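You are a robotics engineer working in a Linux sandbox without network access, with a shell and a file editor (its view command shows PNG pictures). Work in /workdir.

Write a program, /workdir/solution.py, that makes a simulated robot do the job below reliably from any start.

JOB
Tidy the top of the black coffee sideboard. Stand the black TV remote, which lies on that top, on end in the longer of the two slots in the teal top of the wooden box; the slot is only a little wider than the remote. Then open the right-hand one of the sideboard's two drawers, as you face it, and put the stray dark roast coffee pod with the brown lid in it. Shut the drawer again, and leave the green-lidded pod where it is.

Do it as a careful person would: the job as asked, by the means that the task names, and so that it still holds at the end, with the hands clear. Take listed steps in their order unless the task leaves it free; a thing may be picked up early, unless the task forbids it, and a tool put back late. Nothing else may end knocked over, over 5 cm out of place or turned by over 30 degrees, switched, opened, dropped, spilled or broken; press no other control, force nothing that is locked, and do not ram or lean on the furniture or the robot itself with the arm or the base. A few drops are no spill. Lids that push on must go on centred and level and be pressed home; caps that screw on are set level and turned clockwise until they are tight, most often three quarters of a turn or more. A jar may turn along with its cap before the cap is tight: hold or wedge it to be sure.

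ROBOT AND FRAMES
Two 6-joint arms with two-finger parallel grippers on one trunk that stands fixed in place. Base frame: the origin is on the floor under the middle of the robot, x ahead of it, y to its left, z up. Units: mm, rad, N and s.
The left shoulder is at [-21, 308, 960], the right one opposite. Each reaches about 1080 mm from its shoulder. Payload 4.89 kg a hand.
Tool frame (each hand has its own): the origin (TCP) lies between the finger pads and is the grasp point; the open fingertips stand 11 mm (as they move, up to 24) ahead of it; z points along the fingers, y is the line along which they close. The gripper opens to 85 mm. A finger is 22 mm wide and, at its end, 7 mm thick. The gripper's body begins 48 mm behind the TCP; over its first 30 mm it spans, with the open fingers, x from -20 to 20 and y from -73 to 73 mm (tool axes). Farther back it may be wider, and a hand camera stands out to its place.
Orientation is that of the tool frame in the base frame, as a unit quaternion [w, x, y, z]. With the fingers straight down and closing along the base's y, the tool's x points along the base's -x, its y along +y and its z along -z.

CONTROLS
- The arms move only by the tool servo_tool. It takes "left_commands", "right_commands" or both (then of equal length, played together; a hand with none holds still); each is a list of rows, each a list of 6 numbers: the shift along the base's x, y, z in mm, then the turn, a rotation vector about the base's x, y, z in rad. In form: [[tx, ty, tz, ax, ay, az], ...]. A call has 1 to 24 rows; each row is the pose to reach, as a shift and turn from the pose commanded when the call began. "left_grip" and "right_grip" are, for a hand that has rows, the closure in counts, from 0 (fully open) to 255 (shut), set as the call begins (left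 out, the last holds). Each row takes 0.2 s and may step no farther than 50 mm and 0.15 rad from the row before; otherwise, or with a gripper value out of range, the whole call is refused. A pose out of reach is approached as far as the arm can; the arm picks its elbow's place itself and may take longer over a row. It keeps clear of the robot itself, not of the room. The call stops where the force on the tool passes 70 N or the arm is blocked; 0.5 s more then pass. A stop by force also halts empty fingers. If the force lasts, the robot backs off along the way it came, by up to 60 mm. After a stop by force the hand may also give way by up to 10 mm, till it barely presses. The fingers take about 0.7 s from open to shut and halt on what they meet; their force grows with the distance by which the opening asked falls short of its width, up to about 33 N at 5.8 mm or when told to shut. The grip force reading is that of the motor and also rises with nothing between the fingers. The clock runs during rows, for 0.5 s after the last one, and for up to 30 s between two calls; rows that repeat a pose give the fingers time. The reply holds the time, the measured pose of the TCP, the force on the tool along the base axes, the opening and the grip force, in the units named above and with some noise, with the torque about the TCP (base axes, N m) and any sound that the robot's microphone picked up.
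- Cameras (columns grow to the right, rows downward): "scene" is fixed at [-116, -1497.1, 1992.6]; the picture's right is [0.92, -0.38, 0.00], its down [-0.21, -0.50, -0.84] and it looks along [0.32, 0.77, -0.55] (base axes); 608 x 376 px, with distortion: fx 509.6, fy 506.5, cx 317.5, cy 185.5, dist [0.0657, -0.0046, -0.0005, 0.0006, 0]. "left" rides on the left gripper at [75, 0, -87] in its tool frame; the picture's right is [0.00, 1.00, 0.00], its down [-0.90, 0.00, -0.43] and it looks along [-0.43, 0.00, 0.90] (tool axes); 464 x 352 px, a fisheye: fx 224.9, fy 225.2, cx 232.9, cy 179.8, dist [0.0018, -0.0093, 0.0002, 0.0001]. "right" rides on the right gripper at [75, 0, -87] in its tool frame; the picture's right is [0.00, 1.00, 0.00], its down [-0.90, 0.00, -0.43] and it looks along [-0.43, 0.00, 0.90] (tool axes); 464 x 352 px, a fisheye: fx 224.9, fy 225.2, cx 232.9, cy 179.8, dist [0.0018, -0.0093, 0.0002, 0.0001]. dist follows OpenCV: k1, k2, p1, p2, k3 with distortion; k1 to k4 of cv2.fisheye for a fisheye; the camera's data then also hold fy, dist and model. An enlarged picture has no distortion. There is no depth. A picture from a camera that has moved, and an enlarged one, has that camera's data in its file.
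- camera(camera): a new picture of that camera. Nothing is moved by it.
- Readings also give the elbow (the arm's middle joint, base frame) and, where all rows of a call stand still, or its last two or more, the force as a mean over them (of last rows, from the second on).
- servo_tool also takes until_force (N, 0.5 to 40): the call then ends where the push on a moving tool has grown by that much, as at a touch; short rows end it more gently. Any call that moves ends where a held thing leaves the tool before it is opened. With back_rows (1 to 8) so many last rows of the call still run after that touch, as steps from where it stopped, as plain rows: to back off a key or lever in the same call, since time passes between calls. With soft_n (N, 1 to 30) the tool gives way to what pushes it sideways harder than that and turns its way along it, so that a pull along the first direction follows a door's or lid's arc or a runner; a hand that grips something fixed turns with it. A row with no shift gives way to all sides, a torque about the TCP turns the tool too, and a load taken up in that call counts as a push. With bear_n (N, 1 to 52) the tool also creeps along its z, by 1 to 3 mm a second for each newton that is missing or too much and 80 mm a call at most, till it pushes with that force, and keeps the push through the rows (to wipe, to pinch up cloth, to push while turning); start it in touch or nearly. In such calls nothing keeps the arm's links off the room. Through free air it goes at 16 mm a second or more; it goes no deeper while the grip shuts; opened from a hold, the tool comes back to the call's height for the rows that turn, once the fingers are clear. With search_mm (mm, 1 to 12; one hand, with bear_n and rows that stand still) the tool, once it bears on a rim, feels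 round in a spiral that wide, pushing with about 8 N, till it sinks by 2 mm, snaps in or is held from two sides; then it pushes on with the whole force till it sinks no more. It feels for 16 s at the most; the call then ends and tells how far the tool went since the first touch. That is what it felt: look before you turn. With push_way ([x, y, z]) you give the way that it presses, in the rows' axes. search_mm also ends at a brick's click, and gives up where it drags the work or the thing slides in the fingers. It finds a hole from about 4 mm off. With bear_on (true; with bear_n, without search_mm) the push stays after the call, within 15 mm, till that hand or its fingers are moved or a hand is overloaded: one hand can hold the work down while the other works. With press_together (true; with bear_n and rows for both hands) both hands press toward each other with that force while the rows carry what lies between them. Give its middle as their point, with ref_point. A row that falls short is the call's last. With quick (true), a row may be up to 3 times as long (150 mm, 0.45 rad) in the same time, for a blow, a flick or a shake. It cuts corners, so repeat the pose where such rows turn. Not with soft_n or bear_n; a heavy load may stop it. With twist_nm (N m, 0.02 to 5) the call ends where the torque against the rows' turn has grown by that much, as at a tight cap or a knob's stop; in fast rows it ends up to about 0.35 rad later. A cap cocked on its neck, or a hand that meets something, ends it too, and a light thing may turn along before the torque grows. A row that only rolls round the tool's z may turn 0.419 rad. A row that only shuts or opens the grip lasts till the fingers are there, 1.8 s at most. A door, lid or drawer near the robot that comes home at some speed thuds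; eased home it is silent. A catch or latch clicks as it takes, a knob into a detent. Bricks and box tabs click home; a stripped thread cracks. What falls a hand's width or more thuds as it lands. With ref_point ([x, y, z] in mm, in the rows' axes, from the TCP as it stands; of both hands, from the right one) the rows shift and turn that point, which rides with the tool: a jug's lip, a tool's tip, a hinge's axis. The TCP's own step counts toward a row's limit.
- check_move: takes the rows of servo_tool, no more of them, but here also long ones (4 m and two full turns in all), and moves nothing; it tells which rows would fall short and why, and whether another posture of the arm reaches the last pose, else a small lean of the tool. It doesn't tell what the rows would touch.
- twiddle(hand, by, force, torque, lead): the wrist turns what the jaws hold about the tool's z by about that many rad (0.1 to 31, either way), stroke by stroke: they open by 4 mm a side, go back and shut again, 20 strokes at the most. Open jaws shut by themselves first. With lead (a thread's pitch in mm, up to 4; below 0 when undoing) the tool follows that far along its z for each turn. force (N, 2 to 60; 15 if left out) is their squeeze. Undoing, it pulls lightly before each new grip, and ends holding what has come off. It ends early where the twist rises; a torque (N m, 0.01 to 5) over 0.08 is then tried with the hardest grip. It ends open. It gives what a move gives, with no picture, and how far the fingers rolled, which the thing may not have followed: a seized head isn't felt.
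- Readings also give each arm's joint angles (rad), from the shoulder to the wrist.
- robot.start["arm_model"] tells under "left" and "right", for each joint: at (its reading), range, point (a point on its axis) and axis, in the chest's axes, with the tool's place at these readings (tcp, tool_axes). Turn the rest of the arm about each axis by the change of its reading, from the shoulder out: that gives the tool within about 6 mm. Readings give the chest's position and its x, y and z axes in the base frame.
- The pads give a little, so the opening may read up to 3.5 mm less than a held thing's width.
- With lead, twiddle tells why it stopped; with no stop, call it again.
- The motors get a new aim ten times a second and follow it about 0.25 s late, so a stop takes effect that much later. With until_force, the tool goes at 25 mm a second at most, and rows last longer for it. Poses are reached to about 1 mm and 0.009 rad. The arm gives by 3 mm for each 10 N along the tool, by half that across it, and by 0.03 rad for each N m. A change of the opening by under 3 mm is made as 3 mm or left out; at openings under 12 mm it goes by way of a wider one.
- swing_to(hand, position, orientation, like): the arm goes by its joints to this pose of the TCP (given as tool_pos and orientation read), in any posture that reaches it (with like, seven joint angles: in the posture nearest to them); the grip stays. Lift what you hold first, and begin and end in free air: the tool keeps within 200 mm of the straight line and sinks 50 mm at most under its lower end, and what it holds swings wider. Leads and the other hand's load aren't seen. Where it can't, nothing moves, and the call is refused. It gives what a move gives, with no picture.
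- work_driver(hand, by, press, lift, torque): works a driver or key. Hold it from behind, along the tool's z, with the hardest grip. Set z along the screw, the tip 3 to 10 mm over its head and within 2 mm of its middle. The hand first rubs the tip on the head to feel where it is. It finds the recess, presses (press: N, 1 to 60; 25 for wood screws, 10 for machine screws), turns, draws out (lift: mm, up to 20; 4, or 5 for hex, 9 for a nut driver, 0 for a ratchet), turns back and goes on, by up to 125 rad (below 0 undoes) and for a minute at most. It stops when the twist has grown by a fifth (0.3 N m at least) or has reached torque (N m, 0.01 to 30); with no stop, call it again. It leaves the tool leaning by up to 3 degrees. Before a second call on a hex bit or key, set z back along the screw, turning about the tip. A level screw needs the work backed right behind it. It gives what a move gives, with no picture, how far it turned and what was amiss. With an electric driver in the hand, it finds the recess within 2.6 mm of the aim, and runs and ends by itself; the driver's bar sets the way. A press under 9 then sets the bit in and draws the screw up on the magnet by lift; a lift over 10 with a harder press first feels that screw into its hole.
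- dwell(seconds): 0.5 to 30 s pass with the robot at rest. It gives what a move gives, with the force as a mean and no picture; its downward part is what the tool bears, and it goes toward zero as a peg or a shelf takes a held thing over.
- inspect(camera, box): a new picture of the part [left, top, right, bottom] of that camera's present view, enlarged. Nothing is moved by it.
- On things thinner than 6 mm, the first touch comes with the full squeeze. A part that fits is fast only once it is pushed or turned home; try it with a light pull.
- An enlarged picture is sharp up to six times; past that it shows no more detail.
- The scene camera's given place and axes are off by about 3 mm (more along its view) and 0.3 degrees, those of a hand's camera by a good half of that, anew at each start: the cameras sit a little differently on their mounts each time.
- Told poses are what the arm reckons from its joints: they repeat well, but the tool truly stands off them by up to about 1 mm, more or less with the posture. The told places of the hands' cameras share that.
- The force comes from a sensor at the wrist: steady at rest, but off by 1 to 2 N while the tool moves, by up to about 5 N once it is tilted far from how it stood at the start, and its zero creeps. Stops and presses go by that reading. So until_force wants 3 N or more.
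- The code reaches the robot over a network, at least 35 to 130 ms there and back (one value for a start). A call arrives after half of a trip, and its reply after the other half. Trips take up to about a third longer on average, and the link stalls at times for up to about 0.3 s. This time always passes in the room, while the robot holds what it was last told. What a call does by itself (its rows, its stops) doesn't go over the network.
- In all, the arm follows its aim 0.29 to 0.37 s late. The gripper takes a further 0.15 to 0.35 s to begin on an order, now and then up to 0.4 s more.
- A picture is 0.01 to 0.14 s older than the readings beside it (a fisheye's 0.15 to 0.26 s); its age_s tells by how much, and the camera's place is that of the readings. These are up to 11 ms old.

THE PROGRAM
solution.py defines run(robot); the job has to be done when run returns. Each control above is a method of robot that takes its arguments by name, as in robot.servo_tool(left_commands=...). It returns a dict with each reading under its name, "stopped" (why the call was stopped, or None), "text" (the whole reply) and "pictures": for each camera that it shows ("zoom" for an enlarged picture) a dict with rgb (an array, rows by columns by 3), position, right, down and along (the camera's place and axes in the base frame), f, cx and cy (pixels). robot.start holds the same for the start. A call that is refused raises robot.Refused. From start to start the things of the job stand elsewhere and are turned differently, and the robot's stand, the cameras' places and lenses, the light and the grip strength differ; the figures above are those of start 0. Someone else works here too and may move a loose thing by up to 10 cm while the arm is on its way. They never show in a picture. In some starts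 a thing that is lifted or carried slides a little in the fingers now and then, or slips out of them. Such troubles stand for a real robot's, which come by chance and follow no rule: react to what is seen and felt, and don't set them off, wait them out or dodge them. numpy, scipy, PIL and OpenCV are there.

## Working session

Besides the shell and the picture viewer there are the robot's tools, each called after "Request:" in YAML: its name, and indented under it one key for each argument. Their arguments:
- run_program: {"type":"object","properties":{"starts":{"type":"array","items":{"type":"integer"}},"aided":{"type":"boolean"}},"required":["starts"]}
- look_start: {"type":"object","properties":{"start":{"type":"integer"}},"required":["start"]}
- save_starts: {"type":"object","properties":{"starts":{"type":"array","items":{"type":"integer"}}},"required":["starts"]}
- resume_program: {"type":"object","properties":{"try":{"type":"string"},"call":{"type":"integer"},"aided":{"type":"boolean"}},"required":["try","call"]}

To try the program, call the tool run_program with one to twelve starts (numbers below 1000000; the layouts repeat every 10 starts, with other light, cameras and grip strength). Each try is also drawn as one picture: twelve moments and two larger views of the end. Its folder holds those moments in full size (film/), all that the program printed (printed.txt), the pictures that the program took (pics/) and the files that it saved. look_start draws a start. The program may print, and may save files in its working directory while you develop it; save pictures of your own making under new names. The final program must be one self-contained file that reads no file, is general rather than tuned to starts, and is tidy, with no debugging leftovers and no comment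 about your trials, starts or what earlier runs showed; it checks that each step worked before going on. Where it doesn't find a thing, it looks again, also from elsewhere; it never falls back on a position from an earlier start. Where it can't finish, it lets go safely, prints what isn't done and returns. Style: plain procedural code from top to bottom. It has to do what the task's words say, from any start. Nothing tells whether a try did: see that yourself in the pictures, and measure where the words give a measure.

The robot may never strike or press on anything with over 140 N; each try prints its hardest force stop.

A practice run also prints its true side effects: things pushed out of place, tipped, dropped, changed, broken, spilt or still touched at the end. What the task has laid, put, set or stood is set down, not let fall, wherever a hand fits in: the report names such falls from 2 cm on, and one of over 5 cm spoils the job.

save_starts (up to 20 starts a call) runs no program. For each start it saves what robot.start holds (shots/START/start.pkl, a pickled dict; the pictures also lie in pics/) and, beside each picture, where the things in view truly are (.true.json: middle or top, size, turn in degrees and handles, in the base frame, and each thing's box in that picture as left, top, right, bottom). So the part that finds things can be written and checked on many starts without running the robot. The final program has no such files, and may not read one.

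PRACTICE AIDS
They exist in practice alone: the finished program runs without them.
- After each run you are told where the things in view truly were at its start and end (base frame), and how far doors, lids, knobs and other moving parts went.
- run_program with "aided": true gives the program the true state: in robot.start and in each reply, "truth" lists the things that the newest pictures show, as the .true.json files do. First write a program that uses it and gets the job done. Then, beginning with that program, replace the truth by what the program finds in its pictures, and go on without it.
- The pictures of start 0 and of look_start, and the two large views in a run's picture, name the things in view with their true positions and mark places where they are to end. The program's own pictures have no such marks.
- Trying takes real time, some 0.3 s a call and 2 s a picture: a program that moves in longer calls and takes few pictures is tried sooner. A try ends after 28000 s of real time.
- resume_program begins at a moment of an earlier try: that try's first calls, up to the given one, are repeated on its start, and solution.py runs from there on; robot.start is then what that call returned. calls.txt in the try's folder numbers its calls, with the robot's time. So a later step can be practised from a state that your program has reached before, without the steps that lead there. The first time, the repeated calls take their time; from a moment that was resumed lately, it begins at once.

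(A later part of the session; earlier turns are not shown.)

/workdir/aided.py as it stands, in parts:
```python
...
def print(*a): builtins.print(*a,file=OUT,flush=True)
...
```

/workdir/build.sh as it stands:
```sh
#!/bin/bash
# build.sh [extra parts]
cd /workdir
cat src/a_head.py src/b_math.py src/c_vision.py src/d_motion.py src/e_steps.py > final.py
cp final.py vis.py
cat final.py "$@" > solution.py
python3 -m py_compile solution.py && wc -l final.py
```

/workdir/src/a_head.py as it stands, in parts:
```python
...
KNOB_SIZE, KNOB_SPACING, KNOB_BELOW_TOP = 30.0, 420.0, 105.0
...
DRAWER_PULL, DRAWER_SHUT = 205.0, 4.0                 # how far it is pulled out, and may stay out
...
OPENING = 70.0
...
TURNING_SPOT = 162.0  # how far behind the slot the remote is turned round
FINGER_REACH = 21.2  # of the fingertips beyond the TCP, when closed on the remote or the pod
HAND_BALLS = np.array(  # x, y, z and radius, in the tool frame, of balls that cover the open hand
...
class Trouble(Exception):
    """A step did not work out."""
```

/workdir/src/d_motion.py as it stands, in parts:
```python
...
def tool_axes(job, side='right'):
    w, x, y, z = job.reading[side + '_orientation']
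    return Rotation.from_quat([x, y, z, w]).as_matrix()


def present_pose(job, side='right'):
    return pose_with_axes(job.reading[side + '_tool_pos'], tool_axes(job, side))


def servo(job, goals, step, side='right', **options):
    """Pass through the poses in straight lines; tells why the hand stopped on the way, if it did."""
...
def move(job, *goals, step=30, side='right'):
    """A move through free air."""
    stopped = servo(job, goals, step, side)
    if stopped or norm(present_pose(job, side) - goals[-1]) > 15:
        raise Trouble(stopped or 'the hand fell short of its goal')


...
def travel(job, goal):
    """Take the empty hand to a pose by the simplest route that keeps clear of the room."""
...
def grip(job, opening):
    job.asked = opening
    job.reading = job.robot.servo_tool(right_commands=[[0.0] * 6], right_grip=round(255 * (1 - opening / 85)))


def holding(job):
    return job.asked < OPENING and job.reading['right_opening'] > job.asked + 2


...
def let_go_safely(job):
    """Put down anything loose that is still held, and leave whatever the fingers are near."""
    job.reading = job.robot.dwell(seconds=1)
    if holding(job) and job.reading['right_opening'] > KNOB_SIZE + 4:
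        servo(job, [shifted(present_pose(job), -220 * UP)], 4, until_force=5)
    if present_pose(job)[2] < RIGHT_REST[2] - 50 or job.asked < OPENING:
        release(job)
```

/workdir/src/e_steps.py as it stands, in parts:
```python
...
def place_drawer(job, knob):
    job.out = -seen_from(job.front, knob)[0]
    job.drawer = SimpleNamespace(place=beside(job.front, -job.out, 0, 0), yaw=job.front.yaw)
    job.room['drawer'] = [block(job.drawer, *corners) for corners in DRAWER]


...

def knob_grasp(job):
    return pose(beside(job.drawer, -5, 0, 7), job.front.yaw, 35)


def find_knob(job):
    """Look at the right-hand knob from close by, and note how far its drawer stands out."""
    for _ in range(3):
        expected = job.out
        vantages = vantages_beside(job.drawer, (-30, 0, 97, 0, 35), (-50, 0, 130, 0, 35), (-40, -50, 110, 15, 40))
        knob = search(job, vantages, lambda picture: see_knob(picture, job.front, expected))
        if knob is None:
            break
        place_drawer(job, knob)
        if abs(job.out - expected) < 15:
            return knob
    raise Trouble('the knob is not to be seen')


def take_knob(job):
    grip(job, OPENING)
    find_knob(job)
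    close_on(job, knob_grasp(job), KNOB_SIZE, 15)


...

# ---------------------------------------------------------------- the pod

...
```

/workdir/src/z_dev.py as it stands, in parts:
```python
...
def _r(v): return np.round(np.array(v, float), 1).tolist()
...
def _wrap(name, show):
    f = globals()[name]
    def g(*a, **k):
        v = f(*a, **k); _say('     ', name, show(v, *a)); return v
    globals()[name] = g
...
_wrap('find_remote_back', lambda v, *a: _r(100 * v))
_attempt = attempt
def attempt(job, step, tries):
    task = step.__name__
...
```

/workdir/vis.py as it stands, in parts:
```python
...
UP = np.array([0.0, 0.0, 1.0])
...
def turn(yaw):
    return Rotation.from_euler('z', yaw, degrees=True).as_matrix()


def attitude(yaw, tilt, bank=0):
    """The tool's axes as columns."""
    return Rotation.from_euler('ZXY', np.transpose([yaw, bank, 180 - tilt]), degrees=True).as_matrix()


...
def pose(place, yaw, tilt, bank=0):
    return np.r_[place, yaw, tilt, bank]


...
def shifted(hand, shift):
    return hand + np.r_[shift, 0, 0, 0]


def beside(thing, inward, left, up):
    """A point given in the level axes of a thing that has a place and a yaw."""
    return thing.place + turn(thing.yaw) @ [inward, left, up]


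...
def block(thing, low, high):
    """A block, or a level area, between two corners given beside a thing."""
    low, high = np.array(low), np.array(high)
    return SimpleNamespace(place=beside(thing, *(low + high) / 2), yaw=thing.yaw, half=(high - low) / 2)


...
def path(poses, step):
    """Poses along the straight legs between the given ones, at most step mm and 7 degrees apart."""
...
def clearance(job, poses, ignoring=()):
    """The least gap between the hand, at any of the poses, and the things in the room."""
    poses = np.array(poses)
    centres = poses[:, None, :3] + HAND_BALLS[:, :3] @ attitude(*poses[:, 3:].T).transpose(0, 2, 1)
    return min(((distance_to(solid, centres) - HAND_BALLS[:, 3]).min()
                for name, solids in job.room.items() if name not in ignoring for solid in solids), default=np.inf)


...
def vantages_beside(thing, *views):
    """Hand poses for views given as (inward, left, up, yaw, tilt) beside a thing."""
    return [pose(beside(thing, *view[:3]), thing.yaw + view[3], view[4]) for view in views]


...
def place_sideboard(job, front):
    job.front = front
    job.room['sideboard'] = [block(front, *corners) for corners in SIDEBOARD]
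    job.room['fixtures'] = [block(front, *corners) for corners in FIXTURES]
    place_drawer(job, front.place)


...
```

View /workdir/runs/040_start50/film.png

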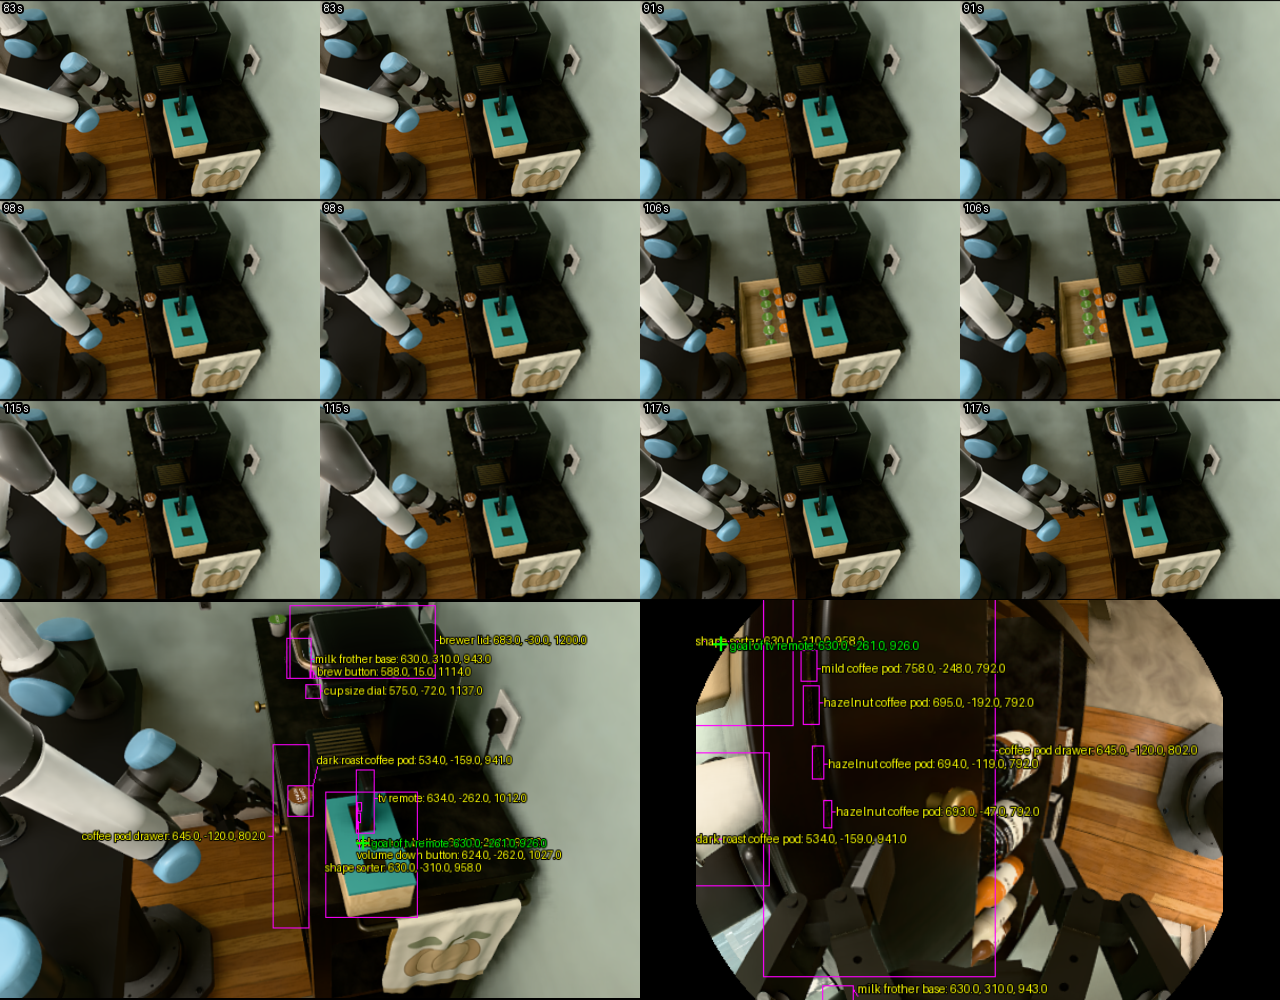

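```bash
cd /workdir && ls runs/040_start50/pics runs/040_start50/film; ls runs/036_start50; cat runs/036_start50/calls.txt | head -70
```

```text
runs/040_start50/film:
00_83s.png
01_83s.png
02_91s.png
03_91s.png
04_98s.png
05_98s.png
06_106s.png
07_106s.png
08_115s.png
09_115s.png
10_117s.png
11_117s.png

runs/040_start50/pics:
075_right.json
075_right.png
081_zoom.json
081_zoom.png
085_zoom.json
085_zoom.png
088_zoom.json
088_zoom.png
calls.txt
film
film.png
pics
printed.txt
solution.py
1 1.7 s servo_tool
2 3.2 s servo_tool
3 4.3 s dwell
4 4.4 s camera
5 6.5 s servo_tool
6 7.6 s dwell
7 7.7 s camera
8 9.8 s servo_tool
9 11.9 s servo_tool
10 13.0 s dwell
11 13.1 s camera
12 14.7 s servo_tool
13 15.8 s dwell
14 15.9 s camera
15 17.8 s servo_tool
16 18.9 s dwell
17 19.0 s camera
18 21.1 s servo_tool
19 22.1 s dwell
20 22.2 s camera
21 23.6 s servo_tool
22 24.6 s dwell
23 24.7 s camera
24 26.3 s servo_tool
25 30.4 s servo_tool
26 31.5 s dwell
27 31.6 s camera
28 32.8 s servo_tool
29 33.9 s dwell
30 34.0 s camera
31 35.9 s servo_tool
32 37.5 s servo_tool
33 38.5 s dwell
34 38.6 s camera
35 44.2 s servo_tool
36 45.2 s servo_tool
37 46.3 s dwell
38 46.4 s camera
39 51.0 s servo_tool
40 52.1 s dwell
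41 52.2 s camera
42 53.2 s servo_tool
43 57.5 s servo_tool
44 61.9 s servo_tool
45 63.2 s servo_tool
46 64.8 s servo_tool
47 66.5 s servo_tool
48 70.0 s servo_tool
49 71.0 s dwell
50 71.1 s camera
51 72.5 s servo_tool
52 73.6 s dwell
53 73.7 s camera
54 75.2 s servo_tool
55 76.3 s dwell
56 76.4 s camera
57 77.5 s servo_tool
58 82.4 s servo_tool
59 83.5 s dwell
60 83.6 s camera
61 88.0 s servo_tool
62 89.8 s servo_tool
63 92.1 s servo_tool
64 93.8 s servo_tool
65 95.3 s servo_tool
66 96.3 s servo_tool
67 97.3 s dwell
68 97.4 s camera
69 98.4 s servo_tool
70 99.5 s dwell
```

```bash
cd /workdir && cp -r src src_bak_036 && python3 - <<'EOF'
import re
p='src/e_steps.py'
s=open(p).read()
a=s.index('def knob_grasp(job):')
b=s.index('def find_knob(job):')
s=s[:a]+s[b:]
a=s.index('def take_knob(job):')
b=s.index('# ---------------------------------------------------------------- the pod')
new='''def fingertip_at(job, inward, up):
    """The hand's pose, leaning back from the drawer, with its far fingertip at a point beside the knob."""
    angles = job.front.yaw + 90, 0, HOOK_BANK
    return pose(beside(job.drawer, inward, 0, up) - attitude(*angles) @ FINGERTIP, *angles)


def slide_finger(job, inward, up, step, **options):
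    return servo(job, [shifted(present_pose(job), turn(job.front.yaw) @ [inward, 0, up])], step, **options)


def touch_drawer(job):
    """Feel for the drawer's front with one fingertip, above the knob."""
    grip(job, OPENING)
    find_knob(job)
    travel(job, fingertip_at(job, -25, 80))
    move(job, fingertip_at(job, 2, 30))
    if not slide_finger(job, 35, 0, 1.5, until_force=5):
        raise Trouble("the drawer's front was not felt")


def leave_drawer(job):
    """Draw the finger back along its length and look where the drawer has stayed."""
    place_drawer(job, job.drawer.place + (present_pose(job) - fingertip_at(job, 12, 0))[:3])
    move(job, shifted(present_pose(job), -80 * tool_axes(job)[:, 2]), step=15)
    find_knob(job)


def open_drawer(job):
    """Hook the fingertip behind the knob's head, just over its neck, and pull."""
    touch_drawer(job)
    slide_finger(job, -5, 0, 5)
    if not slide_finger(job, 0, -36, 2, until_force=5):
        raise Trouble("the knob's neck was not felt")
    slide_finger(job, -10, 1, 4)
    slide_finger(job, job.out - DRAWER_PULL + 3, 0, 10)
    leave_drawer(job)
    if job.out < DRAWER_PULL - 15:
        raise Trouble('the drawer did not come out far enough')


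def shut_drawer(job):
    """Push the drawer most of the way in, and ease it home."""
    touch_drawer(job)
    slide_finger(job, max(job.out - 10, 6), 0, 10)
    slide_finger(job, 24, 0, 1, until_force=15)
    leave_drawer(job)
    if job.out > DRAWER_SHUT:
        raise Trouble('the drawer still stands out')


'''
s=s[:a]+new+s[b:]
open(p,'w').write(s)

p='src/a_head.py'
s=open(p).read()
s=s.replace('''FINGER_REACH = 21.2''','''HOOK_BANK = -35.0  # of the hand, as one of its fingertips works the drawer
FINGERTIP = np.array([0.0, -OPENING / 2, 16.0])  # that fingertip's inner edge, in the tool frame
FINGER_REACH = 21.2''')
open(p,'w').write(s)

p='src/d_motion.py'
s=open(p).read()
s=s.replace("    if holding(job) and job.reading['right_opening'] > KNOB_SIZE + 4:\n","    if holding(job):\n")
s=s.replace("Put down anything loose that is still held","Put down anything that is still held")
open(p,'w').write(s)

p='src/z_dev.py'
s=open(p).read()
s=s.replace("_attempt = attempt\n","_wrap('slide_finger', lambda v, job, i, u, *a: (_r(i), u, 'tip', _r(present_pose(job)[:3] + tool_axes(job) @ FINGERTIP), 'F', job.reading['right_force'], 'w', job.reading['right_opening'], (v or '')[:20]))\n_attempt = attempt\n")
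open(p,'w').write(s)
EOF
./build.sh src/z_dev.py
```

```text
1200 final.py
```

Request:
run_program:
  starts: [50,53]

```text
start 50: the program ran to its end; ended at 246 s after 152 calls; force stops 0; side effects: none; picture: runs/041_start50/film.png
truly, at the start (base frame, mm): tv remote middle [861.0, -319.0, 928.0], turned -23.0 degrees; coffee pod drawer middle [645.0, -120.0, 802.0], slid to 0.0 (shut 0.0, open 288.0); dark roast coffee pod middle [534.0, -159.0, 941.0], turned -82.0 degrees; brew button middle [588.0, 15.0, 1114.0], slid to -0.0 (shut 0.0, open 2.0); cup size dial middle [575.0, -72.0, 1137.0], turned to 0.0 degrees (shut 0.0, open 100.0); brewer lid middle [683.0, -30.0, 1200.0], turned to -0.0 degrees (shut 0.0, open 80.0); pod coffee brewer middle [710.0, 32.0, 1050.0], turned -90.0 degrees; brewer water tank middle [765.0, 115.0, 1042.0], turned -90.0 degrees; frother button middle [570.0, 310.0, 941.0], slid to -0.0 (shut 0.0, open 2.0); milk frother base middle [630.0, 310.0, 943.0], turned -90.0 degrees; shape sorter middle [630.0, -310.0, 958.0], turned 90.0 degrees
truly, at the end (base frame, mm): tv remote middle [634.0, -263.0, 1012.0], turned 90.0 degrees; coffee pod drawer middle [630.0, -120.0, 802.0], slid to 15.3 (shut 0.0, open 288.0); dark roast coffee pod middle [557.0, -87.0, 792.0], turned -99.0 degrees; volume down button middle [625.0, -263.0, 1027.0], slid to -0.0 (shut 0.0, open 2.0); cup size dial middle [575.0, -72.0, 1137.0], turned to 0.0 degrees (shut 0.0, open 100.0); brew button middle [588.0, 15.0, 1114.0], slid to -0.0 (shut 0.0, open 2.0); volume up button middle [625.0, -263.0, 997.0], slid to -0.0 (shut 0.0, open 2.0); shape sorter middle [630.0, -310.0, 958.0], turned 90.0 degrees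; frother button middle [570.0, 310.0, 941.0], slid to -0.0 (shut 0.0, open 2.0); brewer lid middle [683.0, -30.0, 1200.0], turned to -0.0 degrees (shut 0.0, open 80.0); milk frother base middle [630.0, 310.0, 943.0], turned -90.0 degrees; brewer water tank middle [765.0, 115.0, 1042.0], turned -90.0 degrees; decaf coffee pod middle [570.0, 470.0, 941.0], turned -90.0 degrees; pod coffee brewer middle [710.0, 32.0, 1050.0], turned -90.0 degrees
truly, parts that move: coffee pod drawer slides from 0 (shut) to 288 (open) mm: 0 at the start, 0 to 202.5 on the way, 15.3 at the end; brew button slides from 0 (shut) to 2 (open) mm: -0 at the start, -0 to -0 on the way, -0 at the end; cup size dial turns from 0 (shut) to 100 (open) degrees: 0 at the start, 0 to 0 on the way, 0 at the end; brewer lid turns from 0 (shut) to 80 (open) degrees: -0 at the start, -0 to -0 on the way, -0 at the end; frother button slides from 0 (shut) to 2 (open) mm: -0 at the start, -0 to -0 on the way, -0 at the end; volume down button slides from 0 (shut) to 2 (open) mm: -0 at the start, -0 to -0 on the way, -0 at the end; volume up button slides from 0 (shut) to 2 (open) mm: -0 at the start, -0 to -0 on the way, -0 at the end; remote power button slides from 0 (shut) to 2 (open) mm: -0 at the start, -0 to -0 on the way, -0 at the end
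179 shut_draw the drawer still stands out
210 shut_draw the drawer still stands out
240 shut_draw the drawer still stands out
Not done: shut the drawer

start 53: the program ran to its end; ended at 232 s after 146 calls; force stops 0; side effects: none; picture: runs/041_start53/film.png
truly, at the start (base frame, mm): tv remote middle [831.0, -317.0, 928.0], turned -176.0 degrees; coffee pod drawer middle [645.0, -120.0, 802.0], slid to 0.0 (shut 0.0, open 288.0); dark roast coffee pod middle [550.0, -200.0, 941.0], turned -90.0 degrees; brew button middle [588.0, 15.0, 1114.0], slid to -0.0 (shut 0.0, open 2.0); cup size dial middle [575.0, -72.0, 1137.0], turned to 0.0 degrees (shut 0.0, open 100.0); brewer lid middle [683.0, -30.0, 1200.0], turned to -0.0 degrees (shut 0.0, open 80.0); shape sorter middle [630.0, -310.0, 958.0], turned 90.0 degrees; pod coffee brewer middle [710.0, 32.0, 1050.0], turned -90.0 degrees; brewer water tank middle [765.0, 115.0, 1042.0], turned -90.0 degrees; frother button middle [570.0, 310.0, 941.0], slid to -0.0 (shut 0.0, open 2.0)
truly, at the end (base frame, mm): tv remote middle [628.0, -264.0, 1012.0], turned -89.0 degrees; coffee pod drawer middle [634.0, -120.0, 802.0], slid to 11.0 (shut 0.0, open 288.0); dark roast coffee pod middle [563.0, -87.0, 792.0], turned -79.0 degrees; remote power button middle [618.0, -264.0, 1067.0], slid to -0.0 (shut 0.0, open 2.0); volume up button middle [618.0, -264.0, 1027.0], slid to -0.0 (shut 0.0, open 2.0); cup size dial middle [575.0, -72.0, 1137.0], turned to 0.0 degrees (shut 0.0, open 100.0); volume down button middle [618.0, -264.0, 997.0], slid to -0.0 (shut 0.0, open 2.0); brew button middle [588.0, 15.0, 1114.0], slid to -0.0 (shut 0.0, open 2.0); shape sorter middle [630.0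, -310.0, 958.0], turned 90.0 degrees; frother button middle [570.0, 310.0, 941.0], slid to -0.0 (shut 0.0, open 2.0); brewer lid middle [683.0, -30.0, 1200.0], turned to -0.0 degrees (shut 0.0, open 80.0); milk frother base middle [630.0, 310.0, 943.0], turned -90.0 degrees; brewer water tank middle [765.0, 115.0, 1042.0], turned -90.0 degrees; decaf coffee pod middle [570.0, 470.0, 941.0], turned -90.0 degrees; pod coffee brewer middle [710.0, 32.0, 1050.0], turned -90.0 degrees
truly, parts that move: coffee pod drawer slides from 0 (shut) to 288 (open) mm: 0 at the start, 0 to 199.7 on the way, 11 at the end; brew button slides from 0 (shut) to 2 (open) mm: -0 at the start, -0 to -0 on the way, -0 at the end; cup size dial turns from 0 (shut) to 100 (open) degrees: 0 at the start, 0 to 0 on the way, 0 at the end; brewer lid turns from 0 (shut) to 80 (open) degrees: -0 at the start, -0 to -0 on the way, -0 at the end; frother button slides from 0 (shut) to 2 (open) mm: -0 at the start, -0 to -0 on the way, -0 at the end; volume down button slides from 0 (shut) to 2 (open) mm: -0 at the start, -0 to -0 on the way, -0 at the end; volume up button slides from 0 (shut) to 2 (open) mm: -0 at the start, -0 to -0 on the way, -0 at the end; remote power button slides from 0 (shut) to 2 (open) mm: -0 at the start, -0 to -0 on the way, -0 at the end
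172 shut_draw the drawer still stands out
199 shut_draw the drawer still stands out
225 shut_draw the drawer still stands out
Not done: shut the drawer
```

```bash
cd /workdir && for s in 50 53; do echo == $s; sed -n '/STEP open_drawer/,/STEP stow_pod/p;/STEP shut_drawer/,$p' runs/041_start$s/out.txt | grep -v '   servo' | cut -c1-170; done; grep -n . runs/041_start50/calls.txt | sed -n '95,125p'
```

```text
== 50
STEP open_drawer
      grip (70.0, 70.3, 0.0)
84 look15 search<find_knob<g [451, -119, 912, 0, 35, 0]
      find_knob ([481.4, -119.7, 815.7], 0.1)
      slide_finger (35.0, 0, 'tip', [499.2, -120.0, 846.1], 'F', [-0.5, -0.1, 0.0], 'w', 70.3, 'stopped in row 15 (r')
      slide_finger (-5.0, 0, 'tip', [495.0, -120.1, 845.2], 'F', [1.3, 0.0, 1.0], 'w', 70.3, '')
      slide_finger (0.0, -36, 'tip', [494.5, -120.0, 820.3], 'F', [2.1, -0.1, 2.6], 'w', 70.8, 'stopped in row 16 (r')
      slide_finger (-10.0, 1, 'tip', [489.4, -120.4, 822.6], 'F', [13.8, 0.0, 4.8], 'w', 72.8, '')
      slide_finger (-201.9, 0, 'tip', [288.3, -120.6, 824.3], 'F', [18.9, -3.4, 10.3], 'w', 73.9, '')
110 look16 search<find_knob<g [247, -119, 913, 0, 35, 0]
      find_knob ([279.2, -119.8, 815.7], 202.2)
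STEP stow_pod
STEP shut_drawer
      grip (70.0, 70.3, 0.0)
151 look22 search<find_knob<g [249, -119, 913, 0, 35, 0]
      find_knob ([279.7, -119.9, 815.7], 201.7)
      slide_finger (35.0, 0, 'tip', [302.2, -119.1, 846.9], 'F', [-1.1, 0.3, -0.1], 'w', 71.7, 'stopped in row 17 (r')
      slide_finger (191.7, 0, 'tip', [488.7, -119.2, 848.6], 'F', [-17.0, 2.8, 4.3], 'w', 72.8, '')
      slide_finger (24.0, 0, 'tip', [500.3, -119.3, 848.8], 'F', [-3.5, 0.3, -0.7], 'w', 72.8, 'stopped in row 18 (r')
177 look23 search<find_knob<g [458, -120, 913, 0, 35, 0]
179 look24 search<find_knob<g [439, -120, 912, 0, 35, 0]
      find_knob ([466.6, -119.6, 815.7], 14.8)
TROUBLE Trouble('the drawer still stands out')
      grip (70.0, 70.0, 0.1)
STEP shut_drawer
      grip (70.0, 70.0, 0.0)
187 look25 search<find_knob<g [436, -120, 912, 0, 35, 0]
      find_knob ([466.6, -119.7, 815.7], 14.8)
      slide_finger (35.0, 0, 'tip', [483.4, -120.5, 846.3], 'F', [-0.8, 0.4, 0.2], 'w', 70.0, 'stopped in row 14 (r')
      slide_finger (6.0, 0, 'tip', [489.1, -120.5, 846.6], 'F', [-3.2, 0.2, 3.0], 'w', 71.7, '')
      slide_finger (24.0, 0, 'tip', [498.8, -120.3, 847.0], 'F', [-2.8, -1.4, 1.9], 'w', 73.6, 'stopped in row 17 (r')
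208 look26 search<find_knob<g [457, -120, 912, 0, 35, 0]
210 look27 search<find_knob<g [436, -119, 913, 0, 35, 0]
      find_knob ([466.7, -119.9, 815.7], 14.7)
TROUBLE Trouble('the drawer still stands out')
      grip (70.0, 70.3, 0.0)
STEP shut_drawer
      grip (70.0, 70.3, 0.0)
218 look28 search<find_knob<g [436, -120, 913, 0, 35, 0]
      find_knob ([466.8, -119.4, 815.7], 14.7)
      slide_finger (35.0, 0, 'tip', [487.0, -119.8, 846.1], 'F', [-0.9, 0.1, 0.6], 'w', 71.1, 'stopped in row 16 (r')
      slide_finger (6.0, 0, 'tip', [493.2, -119.6, 847.0], 'F', [-2.4, -0.7, 2.6], 'w', 72.8, '')
      slide_finger (24.0, 0, 'tip', [499.0, -119.8, 847.6], 'F', [-3.1, -1.6, 1.5], 'w', 73.6, 'stopped in row 14 (r')
238 look29 search<find_knob<g [457, -120, 913, 0, 35, 0]
240 look30 search<find_knob<g [437, -120, 913, 0, 35, 0]
      find_knob ([466.4, -119.3, 815.7], 15.0)
TROUBLE Trouble('the drawer still stands out')
      grip (70.0, 70.3, 0.0)
STEP <lambda>
== 53
STEP open_drawer
      grip (70.0, 70.5, 0.0)
80 look15 search<find_knob<g [455, -120, 908, 0, 35, 0]
      find_knob ([485.6, -120.6, 811.4], -0.4)
      slide_finger (35.0, 0, 'tip', [501.7, -120.6, 841.8], 'F', [0.5, -0.3, -1.2], 'w', 70.7, 'stopped in row 13 (r')
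      slide_finger (-5.0, 0, 'tip', [497.7, -120.7, 841.3], 'F', [2.1, -0.4, -0.1], 'w', 70.5, '')
      slide_finger (0.0, -36, 'tip', [497.6, -120.8, 820.7], 'F', [3.0, -0.7, 2.0], 'w', 70.7, 'stopped in row 13 (r')
      slide_finger (-10.0, 1, 'tip', [490.5, -121.0, 822.6], 'F', [11.2, -0.7, 3.4], 'w', 72.4, '')
      slide_finger (-202.4, 0, 'tip', [289.7, -120.9, 824.2], 'F', [18.7, -1.2, 8.6], 'w', 74.0, '')
105 look16 search<find_knob<g [248, -120, 909, 0, 35, 0]
      find_knob ([287.2, -120.5, 811.4], 198.0)
STEP stow_pod
STEP shut_drawer
      grip (70.0, 69.9, 0.0)
146 look22 search<find_knob<g [257, -120, 908, 0, 35, 0]
      find_knob ([285.5, -120.3, 811.4], 199.7)
      slide_finger (35.0, 0, 'tip', [300.0, -119.9, 841.6], 'F', [0.6, -0.4, -0.8], 'w', 69.9, 'stopped in row 12 (r')
      slide_finger (189.7, 0, 'tip', [485.2, -120.0, 844.9], 'F', [-14.0, -0.3, 3.5], 'w', 74.0, '')
      slide_finger (24.0, 0, 'tip', [500.9, -120.0, 845.3], 'F', [-2.4, -0.6, -1.4], 'w', 73.7, 'stopped in row 23 (r')
170 look23 search<find_knob<g [459, -120, 908, 0, 35, 0]
172 look24 search<find_knob<g [441, -121, 908, 0, 35, 0]
      find_knob ([470.3, -120.5, 811.4], 14.8)
TROUBLE Trouble('the drawer still stands out')
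      grip (70.0, 70.5, 0.1)
STEP shut_drawer
      grip (70.0, 70.5, 0.1)
180 look25 search<find_knob<g [439, -120, 909, 0, 35, 0]
      find_knob ([470.7, -120.7, 811.4], 14.5)
      slide_finger (35.0, 0, 'tip', [486.4, -120.9, 842.1], 'F', [0.4, -0.2, -1.3], 'w', 70.7, 'stopped in row 13 (r')
      slide_finger (6.0, 0, 'tip', [491.7, -120.3, 842.0], 'F', [-1.3, -0.9, 2.0], 'w', 72.9, '')
      slide_finger (24.0, 0, 'tip', [500.0, -120.3, 843.3], 'F', [-1.2, -2.1, 0.4], 'w', 73.7, 'stopped in row 16 (r')
199 look26 search<find_knob<g [458, -120, 909, 0, 35, 0]
      find_knob ([474.1, -120.3, 811.4], 11.1)
TROUBLE Trouble('the drawer still stands out')
      grip (70.0, 70.5, 0.1)
STEP shut_drawer
      grip (70.0, 70.5, 0.1)
207 look27 search<find_knob<g [444, -121, 908, 0, 35, 0]
      find_knob ([473.7, -120.6, 811.4], 11.5)
      slide_finger (35.0, 0, 'tip', [489.7, -120.2, 842.1], 'F', [0.7, -0.4, -1.2], 'w', 70.7, 'stopped in row 13 (r')
      slide_finger (6.0, 0, 'tip', [495.5, -119.6, 842.7], 'F', [-1.2, -1.1, 1.8], 'w', 72.9, '')
      slide_finger (24.0, 0, 'tip', [500.7, -119.5, 842.7], 'F', [-1.0, -1.6, 0.5], 'w', 73.7, 'stopped in row 12 (r')
225 look28 search<find_knob<g [459, -121, 908, 0, 35, 0]
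      find_knob ([474.9, -120.3, 811.4], 10.3)
TROUBLE Trouble('the drawer still stands out')
      grip (70.0, 70.7, 0.1)
STEP <lambda>
95:95 148.3 s servo_tool
96:96 150.3 s servo_tool
97:97 151.3 s dwell
98:98 151.4 s camera
99:99 155.2 s servo_tool
100:100 156.5 s servo_tool
101:101 160.6 s servo_tool
102:102 165.3 s servo_tool
103:103 169.5 s servo_tool
104:104 172.1 s servo_tool
105:105 175.8 s servo_tool
106:106 176.9 s dwell
107:107 177.0 s camera
108:108 178.0 s servo_tool
109:109 179.1 s dwell
110:110 179.2 s camera
111:111 180.8 s dwell
112:112 181.7 s servo_tool
113:113 183.7 s servo_tool
114:114 184.6 s servo_tool
115:115 185.9 s servo_tool
116:116 187.0 s dwell
117:117 187.1 s camera
118:118 190.8 s servo_tool
119:119 192.0 s servo_tool
120:120 195.3 s servo_tool
121:121 196.2 s servo_tool
122:122 200.3 s servo_tool
123:123 202.8 s servo_tool
124:124 206.6 s servo_tool
125:125 207.7 s dwell
```

```bash
cd /workdir && python3 - <<'EOF'
p='src/e_steps.py'
s=open(p).read()
a=s.index('def fingertip_at(job, inward, up):')
b=s.index('# ---------------------------------------------------------------- the pod')
new='''def touch_drawer(job):
    """Feel for the drawer's front with a fingertip on each side of the knob."""
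    grip(job, OPENING)
    find_knob(job)
    before, beyond = vantages_beside(job.drawer, (-15, 0, 15, 0, 40), (20, 0, 15, 0, 40))
    move(job, before)
    if not servo(job, [beyond], 1.5, until_force=5):
        raise Trouble("the drawer's front was not felt")


def hook_knob(job):
    """From a touch on the front, turn the hand side-on and feel one fingertip down behind the knob's head."""
    touching, axes = present_pose(job), turn(job.front.yaw)
    angles = job.front.yaw + 90, 0, HOOK_BANK
    hook = pose(touching[:3] + axes @ [8, 0, 15] - attitude(*angles) @ FINGERTIP, *angles)
    away = axes @ [-30, 0, 60]
    move(job, shifted(touching, away), shifted(hook, away), hook)
    if not servo(job, [shifted(hook, -40 * UP)], 2, until_force=5):
        raise Trouble("the knob's neck was not felt")


def slide_drawer(job, inward, step, **options):
    """Move the hand along the drawer's line of travel, and reckon that the drawer comes along."""
    before = present_pose(job)
    servo(job, [shifted(before, inward * turn(job.front.yaw)[:, 0])], step, **options)
    place_drawer(job, job.drawer.place + (present_pose(job) - before)[:3])


def leave_drawer(job):
    """Draw the fingers back along their length and look where the drawer has stayed."""
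    move(job, shifted(present_pose(job), -80 * tool_axes(job)[:, 2]), step=15)
    find_knob(job)


def open_drawer(job):
    touch_drawer(job)
    hook_knob(job)
    slide_drawer(job, job.out - DRAWER_PULL - HOOK_PLAY, 10)
    leave_drawer(job)
    if job.out < DRAWER_PULL - 15:
        raise Trouble('the drawer did not come out far enough')


def shut_drawer(job):
    """Push the drawer most of the way in, and ease it home."""
    touch_drawer(job)
    slide_drawer(job, max(job.out - 10, 6), 10)
    slide_drawer(job, 24, 1, until_force=15)
    leave_drawer(job)
    if job.out > DRAWER_SHUT:
        raise Trouble('the drawer still stands out')


'''
s=s[:a]+new+s[b:]
open(p,'w').write(s)

p='src/a_head.py'
s=open(p).read()
s=s.replace('''HOOK_BANK = -35.0  # of the hand, as one of its fingertips works the drawer
''','''HOOK_BANK, HOOK_PLAY = -35.0, 12.0  # as one fingertip pulls the knob: the hand's bank, and its lead on the drawer
''')
open(p,'w').write(s)

p='src/z_dev.py'
s=open(p).read()
import re
s=re.sub(r"_wrap\('slide_finger'.*\n", """for _n in ('touch_drawer', 'hook_knob', 'slide_drawer'): _wrap(_n, lambda v, job, *a: (_r(a), 'tcp', _r(present_pose(job)[:3]), 'tip', _r(present_pose(job)[:3] + tool_axes(job) @ FINGERTIP), 'F', job.reading['right_force'], 'w', job.reading['right_opening'], 'out', _r(job.out)))\n""", s)
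open(p,'w').write(s)
EOF
./build.sh src/z_dev.py
python3 - <<'EOF'
import sys; sys.path.insert(0,'/workdir')
from vis import *
job=SimpleNamespace(room={},out=0)
place_sideboard(job, SimpleNamespace(place=np.array([483,-120,815.]),yaw=0))
job.room['pod']=[block(SimpleNamespace(place=np.array([528,-120,920.]),yaw=0),(-22,-22,0),(22,22,42))]
for dz in (-5,5):
    touching=pose(np.array([485.8,-120,830+dz]),0,40)
    angles=90,0,-35
    hook=pose(touching[:3]+[8,0,15]-attitude(*angles)@FINGERTIP,*angles)
    away=np.array([-30,0,60])
    for h in path([touching,shifted(touching,away),shifted(hook,away),hook,shifted(hook,-25*UP)],15):
        print(np.round(h).astype(int).tolist(), round(clearance(job,[h]),1))
    print()
EOF
```

```text
1203 final.py
[480, -120, 837, 0, 40, 0] 7.8
[474, -120, 849, 0, 40, 0] 13.8
[468, -120, 861, 0, 40, 0] 19.8
[462, -120, 873, 0, 40, 0] 25.8
[456, -120, 885, 0, 40, 0] 31.8
[454, -120, 886, 6, 37, -2] 29.9
[452, -120, 886, 12, 35, -5] 28.3
[450, -120, 887, 18, 32, -7] 26.8
[448, -120, 887, 24, 29, -9] 25.6
[446, -120, 888, 30, 27, -12] 24.7
[444, -120, 888, 36, 24, -14] 24.1
[442, -120, 889, 42, 21, -16] 23.8
[440, -120, 889, 48, 19, -19] 23.9
[438, -120, 890, 54, 16, -21] 24.4
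[436, -120, 890, 60, 13, -23] 25.3
[434, -120, 891, 66, 11, -26] 26.6
[432, -120, 891, 72, 8, -28] 28.3
[430, -120, 892, 78, 5, -30] 30.4
[428, -120, 892, 84, 3, -33] 32.9
[426, -120, 893, 90, 0, -35] 35.8
[432, -120, 881, 90, 0, -35] 29.8
[438, -120, 869, 90, 0, -35] 23.8
[444, -120, 857, 90, 0, -35] 17.8
[450, -120, 845, 90, 0, -35] 11.8
[456, -120, 833, 90, 0, -35] 5.8
[456, -120, 821, 90, 0, -35] 5.8
[456, -120, 808, 90, 0, -35] 5.8

[480, -120, 847, 0, 40, 0] 7.8
[474, -120, 859, 0, 40, 0] 13.8
[468, -120, 871, 0, 40, 0] 19.8
[462, -120, 883, 0, 40, 0] 25.8
[456, -120, 895, 0, 40, 0] 31.8
[454, -120, 896, 6, 37, -2] 29.9
[452, -120, 896, 12, 35, -5] 28.3
[450, -120, 897, 18, 32, -7] 26.8
[448, -120, 897, 24, 29, -9] 25.6
[446, -120, 898, 30, 27, -12] 24.7
[444, -120, 898, 36, 24, -14] 24.1
[442, -120, 899, 42, 21, -16] 23.8
[440, -120, 899, 48, 19, -19] 23.9
[438, -120, 900, 54, 16, -21] 24.4
[436, -120, 900, 60, 13, -23] 25.3
[434, -120, 901, 66, 11, -26] 26.6
[432, -120, 901, 72, 8, -28] 28.3
[430, -120, 902, 78, 5, -30] 30.4
[428, -120, 902, 84, 3, -33] 32.9
[426, -120, 903, 90, 0, -35] 35.8
[432, -120, 891, 90, 0, -35] 29.8
[438, -120, 879, 90, 0, -35] 23.8
[444, -120, 867, 90, 0, -35] 17.8
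[450, -120, 855, 90, 0, -35] 11.8
[456, -120, 843, 90, 0, -35] 5.8
[456, -120, 831, 90, 0, -35] 5.8
[456, -120, 818, 90, 0, -35] 5.8
```

Request:
run_program:
  starts: [50,53,51,55]

```text
start 50: the program ran to its end; ended at 172 s after 105 calls; force stops 0; side effects: none; picture: runs/042_start50/film.png
truly, at the start (base frame, mm): tv remote middle [861.0, -319.0, 928.0], turned -23.0 degrees; coffee pod drawer middle [645.0, -120.0, 802.0], slid to 0.0 (shut 0.0, open 288.0); dark roast coffee pod middle [534.0, -159.0, 941.0], turned -82.0 degrees; brew button middle [588.0, 15.0, 1114.0], slid to -0.0 (shut 0.0, open 2.0); cup size dial middle [575.0, -72.0, 1137.0], turned to 0.0 degrees (shut 0.0, open 100.0); brewer lid middle [683.0, -30.0, 1200.0], turned to -0.0 degrees (shut 0.0, open 80.0); pod coffee brewer middle [710.0, 32.0, 1050.0], turned -90.0 degrees; brewer water tank middle [765.0, 115.0, 1042.0], turned -90.0 degrees; frother button middle [570.0, 310.0, 941.0], slid to -0.0 (shut 0.0, open 2.0); milk frother base middle [630.0, 310.0, 943.0], turned -90.0 degrees; shape sorter middle [630.0, -310.0, 958.0], turned 90.0 degrees
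truly, at the end (base frame, mm): tv remote middle [634.0, -261.0, 1012.0], turned 90.0 degrees; coffee pod drawer middle [645.0, -120.0, 802.0], slid to -0.0 (shut 0.0, open 288.0); dark roast coffee pod middle [573.0, -86.0, 792.0], turned -92.0 degrees; volume down button middle [625.0, -261.0, 1027.0], slid to -0.0 (shut 0.0, open 2.0); cup size dial middle [575.0, -72.0, 1137.0], turned to 0.0 degrees (shut 0.0, open 100.0); brew button middle [588.0, 15.0, 1114.0], slid to -0.0 (shut 0.0, open 2.0); volume up button middle [625.0, -261.0, 997.0], slid to -0.0 (shut 0.0, open 2.0); shape sorter middle [630.0, -310.0, 958.0], turned 90.0 degrees; frother button middle [570.0, 310.0, 941.0], slid to -0.0 (shut 0.0, open 2.0); brewer lid middle [683.0, -30.0, 1200.0], turned to -0.0 degrees (shut 0.0, open 80.0); milk frother base middle [630.0, 310.0, 943.0], turned -90.0 degrees; brewer water tank middle [765.0, 115.0, 1042.0], turned -90.0 degrees; decaf coffee pod middle [570.0, 470.0, 941.0], turned -90.0 degrees; pod coffee brewer middle [710.0, 32.0, 1050.0], turned -90.0 degrees
truly, parts that move: coffee pod drawer slides from 0 (shut) to 288 (open) mm: 0 at the start, 0 to 209.5 on the way, -0 at the end; brew button slides from 0 (shut) to 2 (open) mm: -0 at the start, -0 to -0 on the way, -0 at the end; cup size dial turns from 0 (shut) to 100 (open) degrees: 0 at the start, 0 to 0 on the way, 0 at the end; brewer lid turns from 0 (shut) to 80 (open) degrees: -0 at the start, -0 to -0 on the way, -0 at the end; frother button slides from 0 (shut) to 2 (open) mm: -0 at the start, -0 to -0 on the way, -0 at the end; volume down button slides from 0 (shut) to 2 (open) mm: -0 at the start, -0 to -0 on the way, -0 at the end; volume up button slides from 0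 (shut) to 2 (open) mm: -0 at the start, -0 to -0 on the way, -0 at the end; remote power button slides from 0 (shut) to 2 (open) mm: -0 at the start, -0 to -0 on the way, -0 at the end

start 53: the program ran to its end; ended at 182 s after 117 calls; force stops 0; side effects: none; picture: runs/042_start53/film.png
truly, at the start (base frame, mm): tv remote middle [831.0, -317.0, 928.0], turned -176.0 degrees; coffee pod drawer middle [645.0, -120.0, 802.0], slid to 0.0 (shut 0.0, open 288.0); dark roast coffee pod middle [550.0, -200.0, 941.0], turned -90.0 degrees; brew button middle [588.0, 15.0, 1114.0], slid to -0.0 (shut 0.0, open 2.0); cup size dial middle [575.0, -72.0, 1137.0], turned to 0.0 degrees (shut 0.0, open 100.0); brewer lid middle [683.0, -30.0, 1200.0], turned to -0.0 degrees (shut 0.0, open 80.0); shape sorter middle [630.0, -310.0, 958.0], turned 90.0 degrees; pod coffee brewer middle [710.0, 32.0, 1050.0], turned -90.0 degrees; brewer water tank middle [765.0, 115.0, 1042.0], turned -90.0 degrees; frother button middle [570.0, 310.0, 941.0], slid to -0.0 (shut 0.0, open 2.0)
truly, at the end (base frame, mm): tv remote middle [627.0, -264.0, 1012.0], turned -89.0 degrees; coffee pod drawer middle [645.0, -120.0, 802.0], slid to -0.0 (shut 0.0, open 288.0); dark roast coffee pod middle [574.0, -88.0, 792.0], turned -79.0 degrees; remote power button middle [618.0, -264.0, 1067.0], slid to -0.0 (shut 0.0, open 2.0); volume up button middle [618.0, -264.0, 1027.0], slid to -0.0 (shut 0.0, open 2.0); cup size dial middle [575.0, -72.0, 1137.0], turned to 0.0 degrees (shut 0.0, open 100.0); volume down button middle [618.0, -264.0, 997.0], slid to -0.0 (shut 0.0, open 2.0); brew button middle [588.0, 15.0, 1114.0], slid to -0.0 (shut 0.0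, open 2.0); shape sorter middle [630.0, -310.0, 958.0], turned 90.0 degrees; frother button middle [570.0, 310.0, 941.0], slid to -0.0 (shut 0.0, open 2.0); brewer lid middle [683.0, -30.0, 1200.0], turned to -0.0 degrees (shut 0.0, open 80.0); milk frother base middle [630.0, 310.0, 943.0], turned -90.0 degrees; brewer water tank middle [765.0, 115.0, 1042.0], turned -90.0 degrees; decaf coffee pod middle [570.0, 470.0, 941.0], turned -90.0 degrees; pod coffee brewer middle [710.0, 32.0, 1050.0], turned -90.0 degrees
truly, parts that move: coffee pod drawer slides from 0 (shut) to 288 (open) mm: 0 at the start, 0 to 208 on the way, -0 at the end; brew button slides from 0 (shut) to 2 (open) mm: -0 at the start, -0 to -0 on the way, -0 at the end; cup size dial turns from 0 (shut) to 100 (open) degrees: 0 at the start, 0 to 0 on the way, 0 at the end; brewer lid turns from 0 (shut) to 80 (open) degrees: -0 at the start, -0 to -0 on the way, -0 at the end; frother button slides from 0 (shut) to 2 (open) mm: -0 at the start, -0 to -0 on the way, -0 at the end; volume down button slides from 0 (shut) to 2 (open) mm: -0 at the start, -0 to -0 on the way, -0 at the end; volume up button slides from 0 (shut) to 2 (open) mm: -0 at the start, -0 to -0 on the way, -0 at the end; remote power button slides from 0 (shut) to 2 (open) mm: -0 at the start, -0 to -0 on the way, -0 at the end
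161 shut_draw slip

start 51: the program ran to its end; ended at 241 s after 171 calls; force stops 0; side effects: none; picture: runs/042_start51/film.png
truly, at the start (base frame, mm): tv remote middle [820.0, -315.0, 928.0], turned -132.0 degrees; coffee pod drawer middle [645.0, -120.0, 802.0], slid to 0.0 (shut 0.0, open 288.0); dark roast coffee pod middle [550.0, -157.0, 941.0], turned 59.0 degrees; brew button middle [588.0, 15.0, 1114.0], slid to -0.0 (shut 0.0, open 2.0); cup size dial middle [575.0, -72.0, 1137.0], turned to 0.0 degrees (shut 0.0, open 100.0); brewer lid middle [683.0, -30.0, 1200.0], turned to -0.0 degrees (shut 0.0, open 80.0); shape sorter middle [630.0, -310.0, 958.0], turned 90.0 degrees; pod coffee brewer middle [710.0, 32.0, 1050.0], turned -90.0 degrees; brewer water tank middle [765.0, 115.0, 1042.0], turned -90.0 degrees; frother button middle [570.0, 310.0, 941.0], slid to -0.0 (shut 0.0, open 2.0); milk frother base middle [630.0, 310.0, 943.0], turned -90.0 degrees; volume down button middle [809.0, -305.0, 938.0], slid to -0.0 (shut 0.0, open 2.0); volume up button middle [831.0, -325.0, 938.0], slid to -0.0 (shut 0.0, open 2.0); remote power button middle [861.0, -352.0, 938.0], slid to -0.0 (shut 0.0, open 2.0)
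truly, at the end (base frame, mm): tv remote middle [629.0, -264.0, 1012.0], turned -90.0 degrees; coffee pod drawer middle [645.0, -120.0, 802.0], slid to -0.0 (shut 0.0, open 288.0); dark roast coffee pod middle [567.0, -89.0, 792.0], turned 132.0 degrees; remote power button middle [620.0, -263.0, 1067.0], slid to -0.0 (shut 0.0, open 2.0); volume up button middle [620.0, -263.0, 1027.0], slid to -0.0 (shut 0.0, open 2.0); volume down button middle [620.0, -263.0, 997.0], slid to -0.0 (shut 0.0, open 2.0); brew button middle [588.0, 15.0, 1114.0], slid to -0.0 (shut 0.0, open 2.0); shape sorter middle [630.0, -310.0, 958.0], turned 90.0 degrees; frother button middle [570.0, 310.0, 941.0], slid to -0.0 (shut 0.0, open 2.0); brewer lid middle [683.0, -30.0, 1200.0], turned to -0.0 degrees (shut 0.0, open 80.0); milk frother base middle [630.0, 310.0, 943.0], turned -90.0 degrees; brewer water tank middle [765.0, 115.0, 1042.0], turned -90.0 degrees; decaf coffee pod middle [570.0, 470.0, 941.0], turned -90.0 degrees; pod coffee brewer middle [710.0, 32.0, 1050.0], turned -90.0 degrees
truly, parts that move: coffee pod drawer slides from 0 (shut) to 288 (open) mm: 0 at the start, 0 to 212.6 on the way, -0 at the end; brew button slides from 0 (shut) to 2 (open) mm: -0 at the start, -0 to -0 on the way, -0 at the end; cup size dial turns from 0 (shut) to 100 (open) degrees: 0 at the start, 0 to 0 on the way, 0 at the end; brewer lid turns from 0 (shut) to 80 (open) degrees: -0 at the start, -0 to -0 on the way, -0 at the end; frother button slides from 0 (shut) to 2 (open) mm: -0 at the start, -0 to -0 on the way, -0 at the end; volume down button slides from 0 (shut) to 2 (open) mm: -0 at the start, -0 to -0 on the way, -0 at the end; volume up button slides from 0 (shut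) to 2 (open) mm: -0 at the start, -0 to -0 on the way, -0 at the end; remote power button slides from 0 (shut) to 2 (open) mm: -0 at the start, -0 to -0 on the way, -0 at the end
43 stand_rem slip
78 stand_rem slip

start 55: the program ran to its end; ended at 175 s after 106 calls; force stops 0; side effects: none; picture: runs/042_start55/film.png
truly, at the start (base frame, mm): tv remote middle [799.0, -231.0, 928.0], turned 54.0 degrees; coffee pod drawer middle [645.0, -120.0, 802.0], slid to 0.0 (shut 0.0, open 288.0); dark roast coffee pod middle [550.0, -200.0, 941.0], turned -90.0 degrees; brew button middle [588.0, 15.0, 1114.0], slid to -0.0 (shut 0.0, open 2.0); cup size dial middle [575.0, -72.0, 1137.0], turned to 0.0 degrees (shut 0.0, open 100.0); brewer lid middle [683.0, -30.0, 1200.0], turned to -0.0 degrees (shut 0.0, open 80.0); pod coffee brewer middle [710.0, 32.0, 1050.0], turned -90.0 degrees; shape sorter middle [630.0, -310.0, 958.0], turned 90.0 degrees; brewer water tank middle [765.0, 115.0, 1042.0], turned -90.0 degrees; frother button middle [570.0, 310.0, 941.0], slid to -0.0 (shut 0.0, open 2.0); milk frother base middle [630.0, 310.0, 943.0], turned -90.0 degrees; remote power button middle [754.0, -199.0, 938.0], slid to -0.0 (shut 0.0, open 2.0); volume up button middle [787.0, -222.0, 938.0], slid to -0.0 (shut 0.0, open 2.0); volume down button middle [811.0, -240.0, 938.0], slid to -0.0 (shut 0.0, open 2.0)
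truly, at the end (base frame, mm): tv remote middle [629.0, -263.0, 1012.0], turned -90.0 degrees; coffee pod drawer middle [645.0, -120.0, 802.0], slid to -0.0 (shut 0.0, open 288.0); dark roast coffee pod middle [572.0, -88.0, 792.0], turned -73.0 degrees; remote power button middle [620.0, -263.0, 1067.0], slid to -0.0 (shut 0.0, open 2.0); volume up button middle [620.0, -263.0, 1027.0], slid to -0.0 (shut 0.0, open 2.0); cup size dial middle [575.0, -72.0, 1137.0], turned to 0.0 degrees (shut 0.0, open 100.0); brew button middle [588.0, 15.0, 1114.0], slid to -0.0 (shut 0.0, open 2.0); volume down button middle [620.0, -263.0, 997.0], slid to -0.0 (shut 0.0, open 2.0); shape sorter middle [630.0, -310.0, 958.0], turned 90.0 degrees; frother button middle [570.0, 310.0, 941.0], slid to -0.0 (shut 0.0, open 2.0); brewer lid middle [683.0, -30.0, 1200.0], turned to -0.0 degrees (shut 0.0, open 80.0); milk frother base middle [630.0, 310.0, 943.0], turned -90.0 degrees; brewer water tank middle [765.0, 115.0, 1042.0], turned -90.0 degrees; decaf coffee pod middle [570.0, 470.0, 941.0], turned -90.0 degrees; pod coffee brewer middle [710.0, 32.0, 1050.0], turned -90.0 degrees
truly, parts that move: coffee pod drawer slides from 0 (shut) to 288 (open) mm: 0 at the start, 0 to 213.6 on the way, -0 at the end; brew button slides from 0 (shut) to 2 (open) mm: -0 at the start, -0 to -0 on the way, -0 at the end; cup size dial turns from 0 (shut) to 100 (open) degrees: 0 at the start, 0 to 0 on the way, 0 at the end; brewer lid turns from 0 (shut) to 80 (open) degrees: -0 at the start, -0 to -0 on the way, -0 at the end; frother button slides from 0 (shut) to 2 (open) mm: -0 at the start, -0 to -0 on the way, -0 at the end; remote power button slides from 0 (shut) to 2 (open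) mm: -0 at the start, -0 to -0 on the way, -0 at the end; volume up button slides from 0 (shut) to 2 (open) mm: -0 at the start, -0 to -0 on the way, -0 at the end; volume down button slides from 0 (shut) to 2 (open) mm: -0 at the start, -0 to -0 on the way, -0 at the end
```

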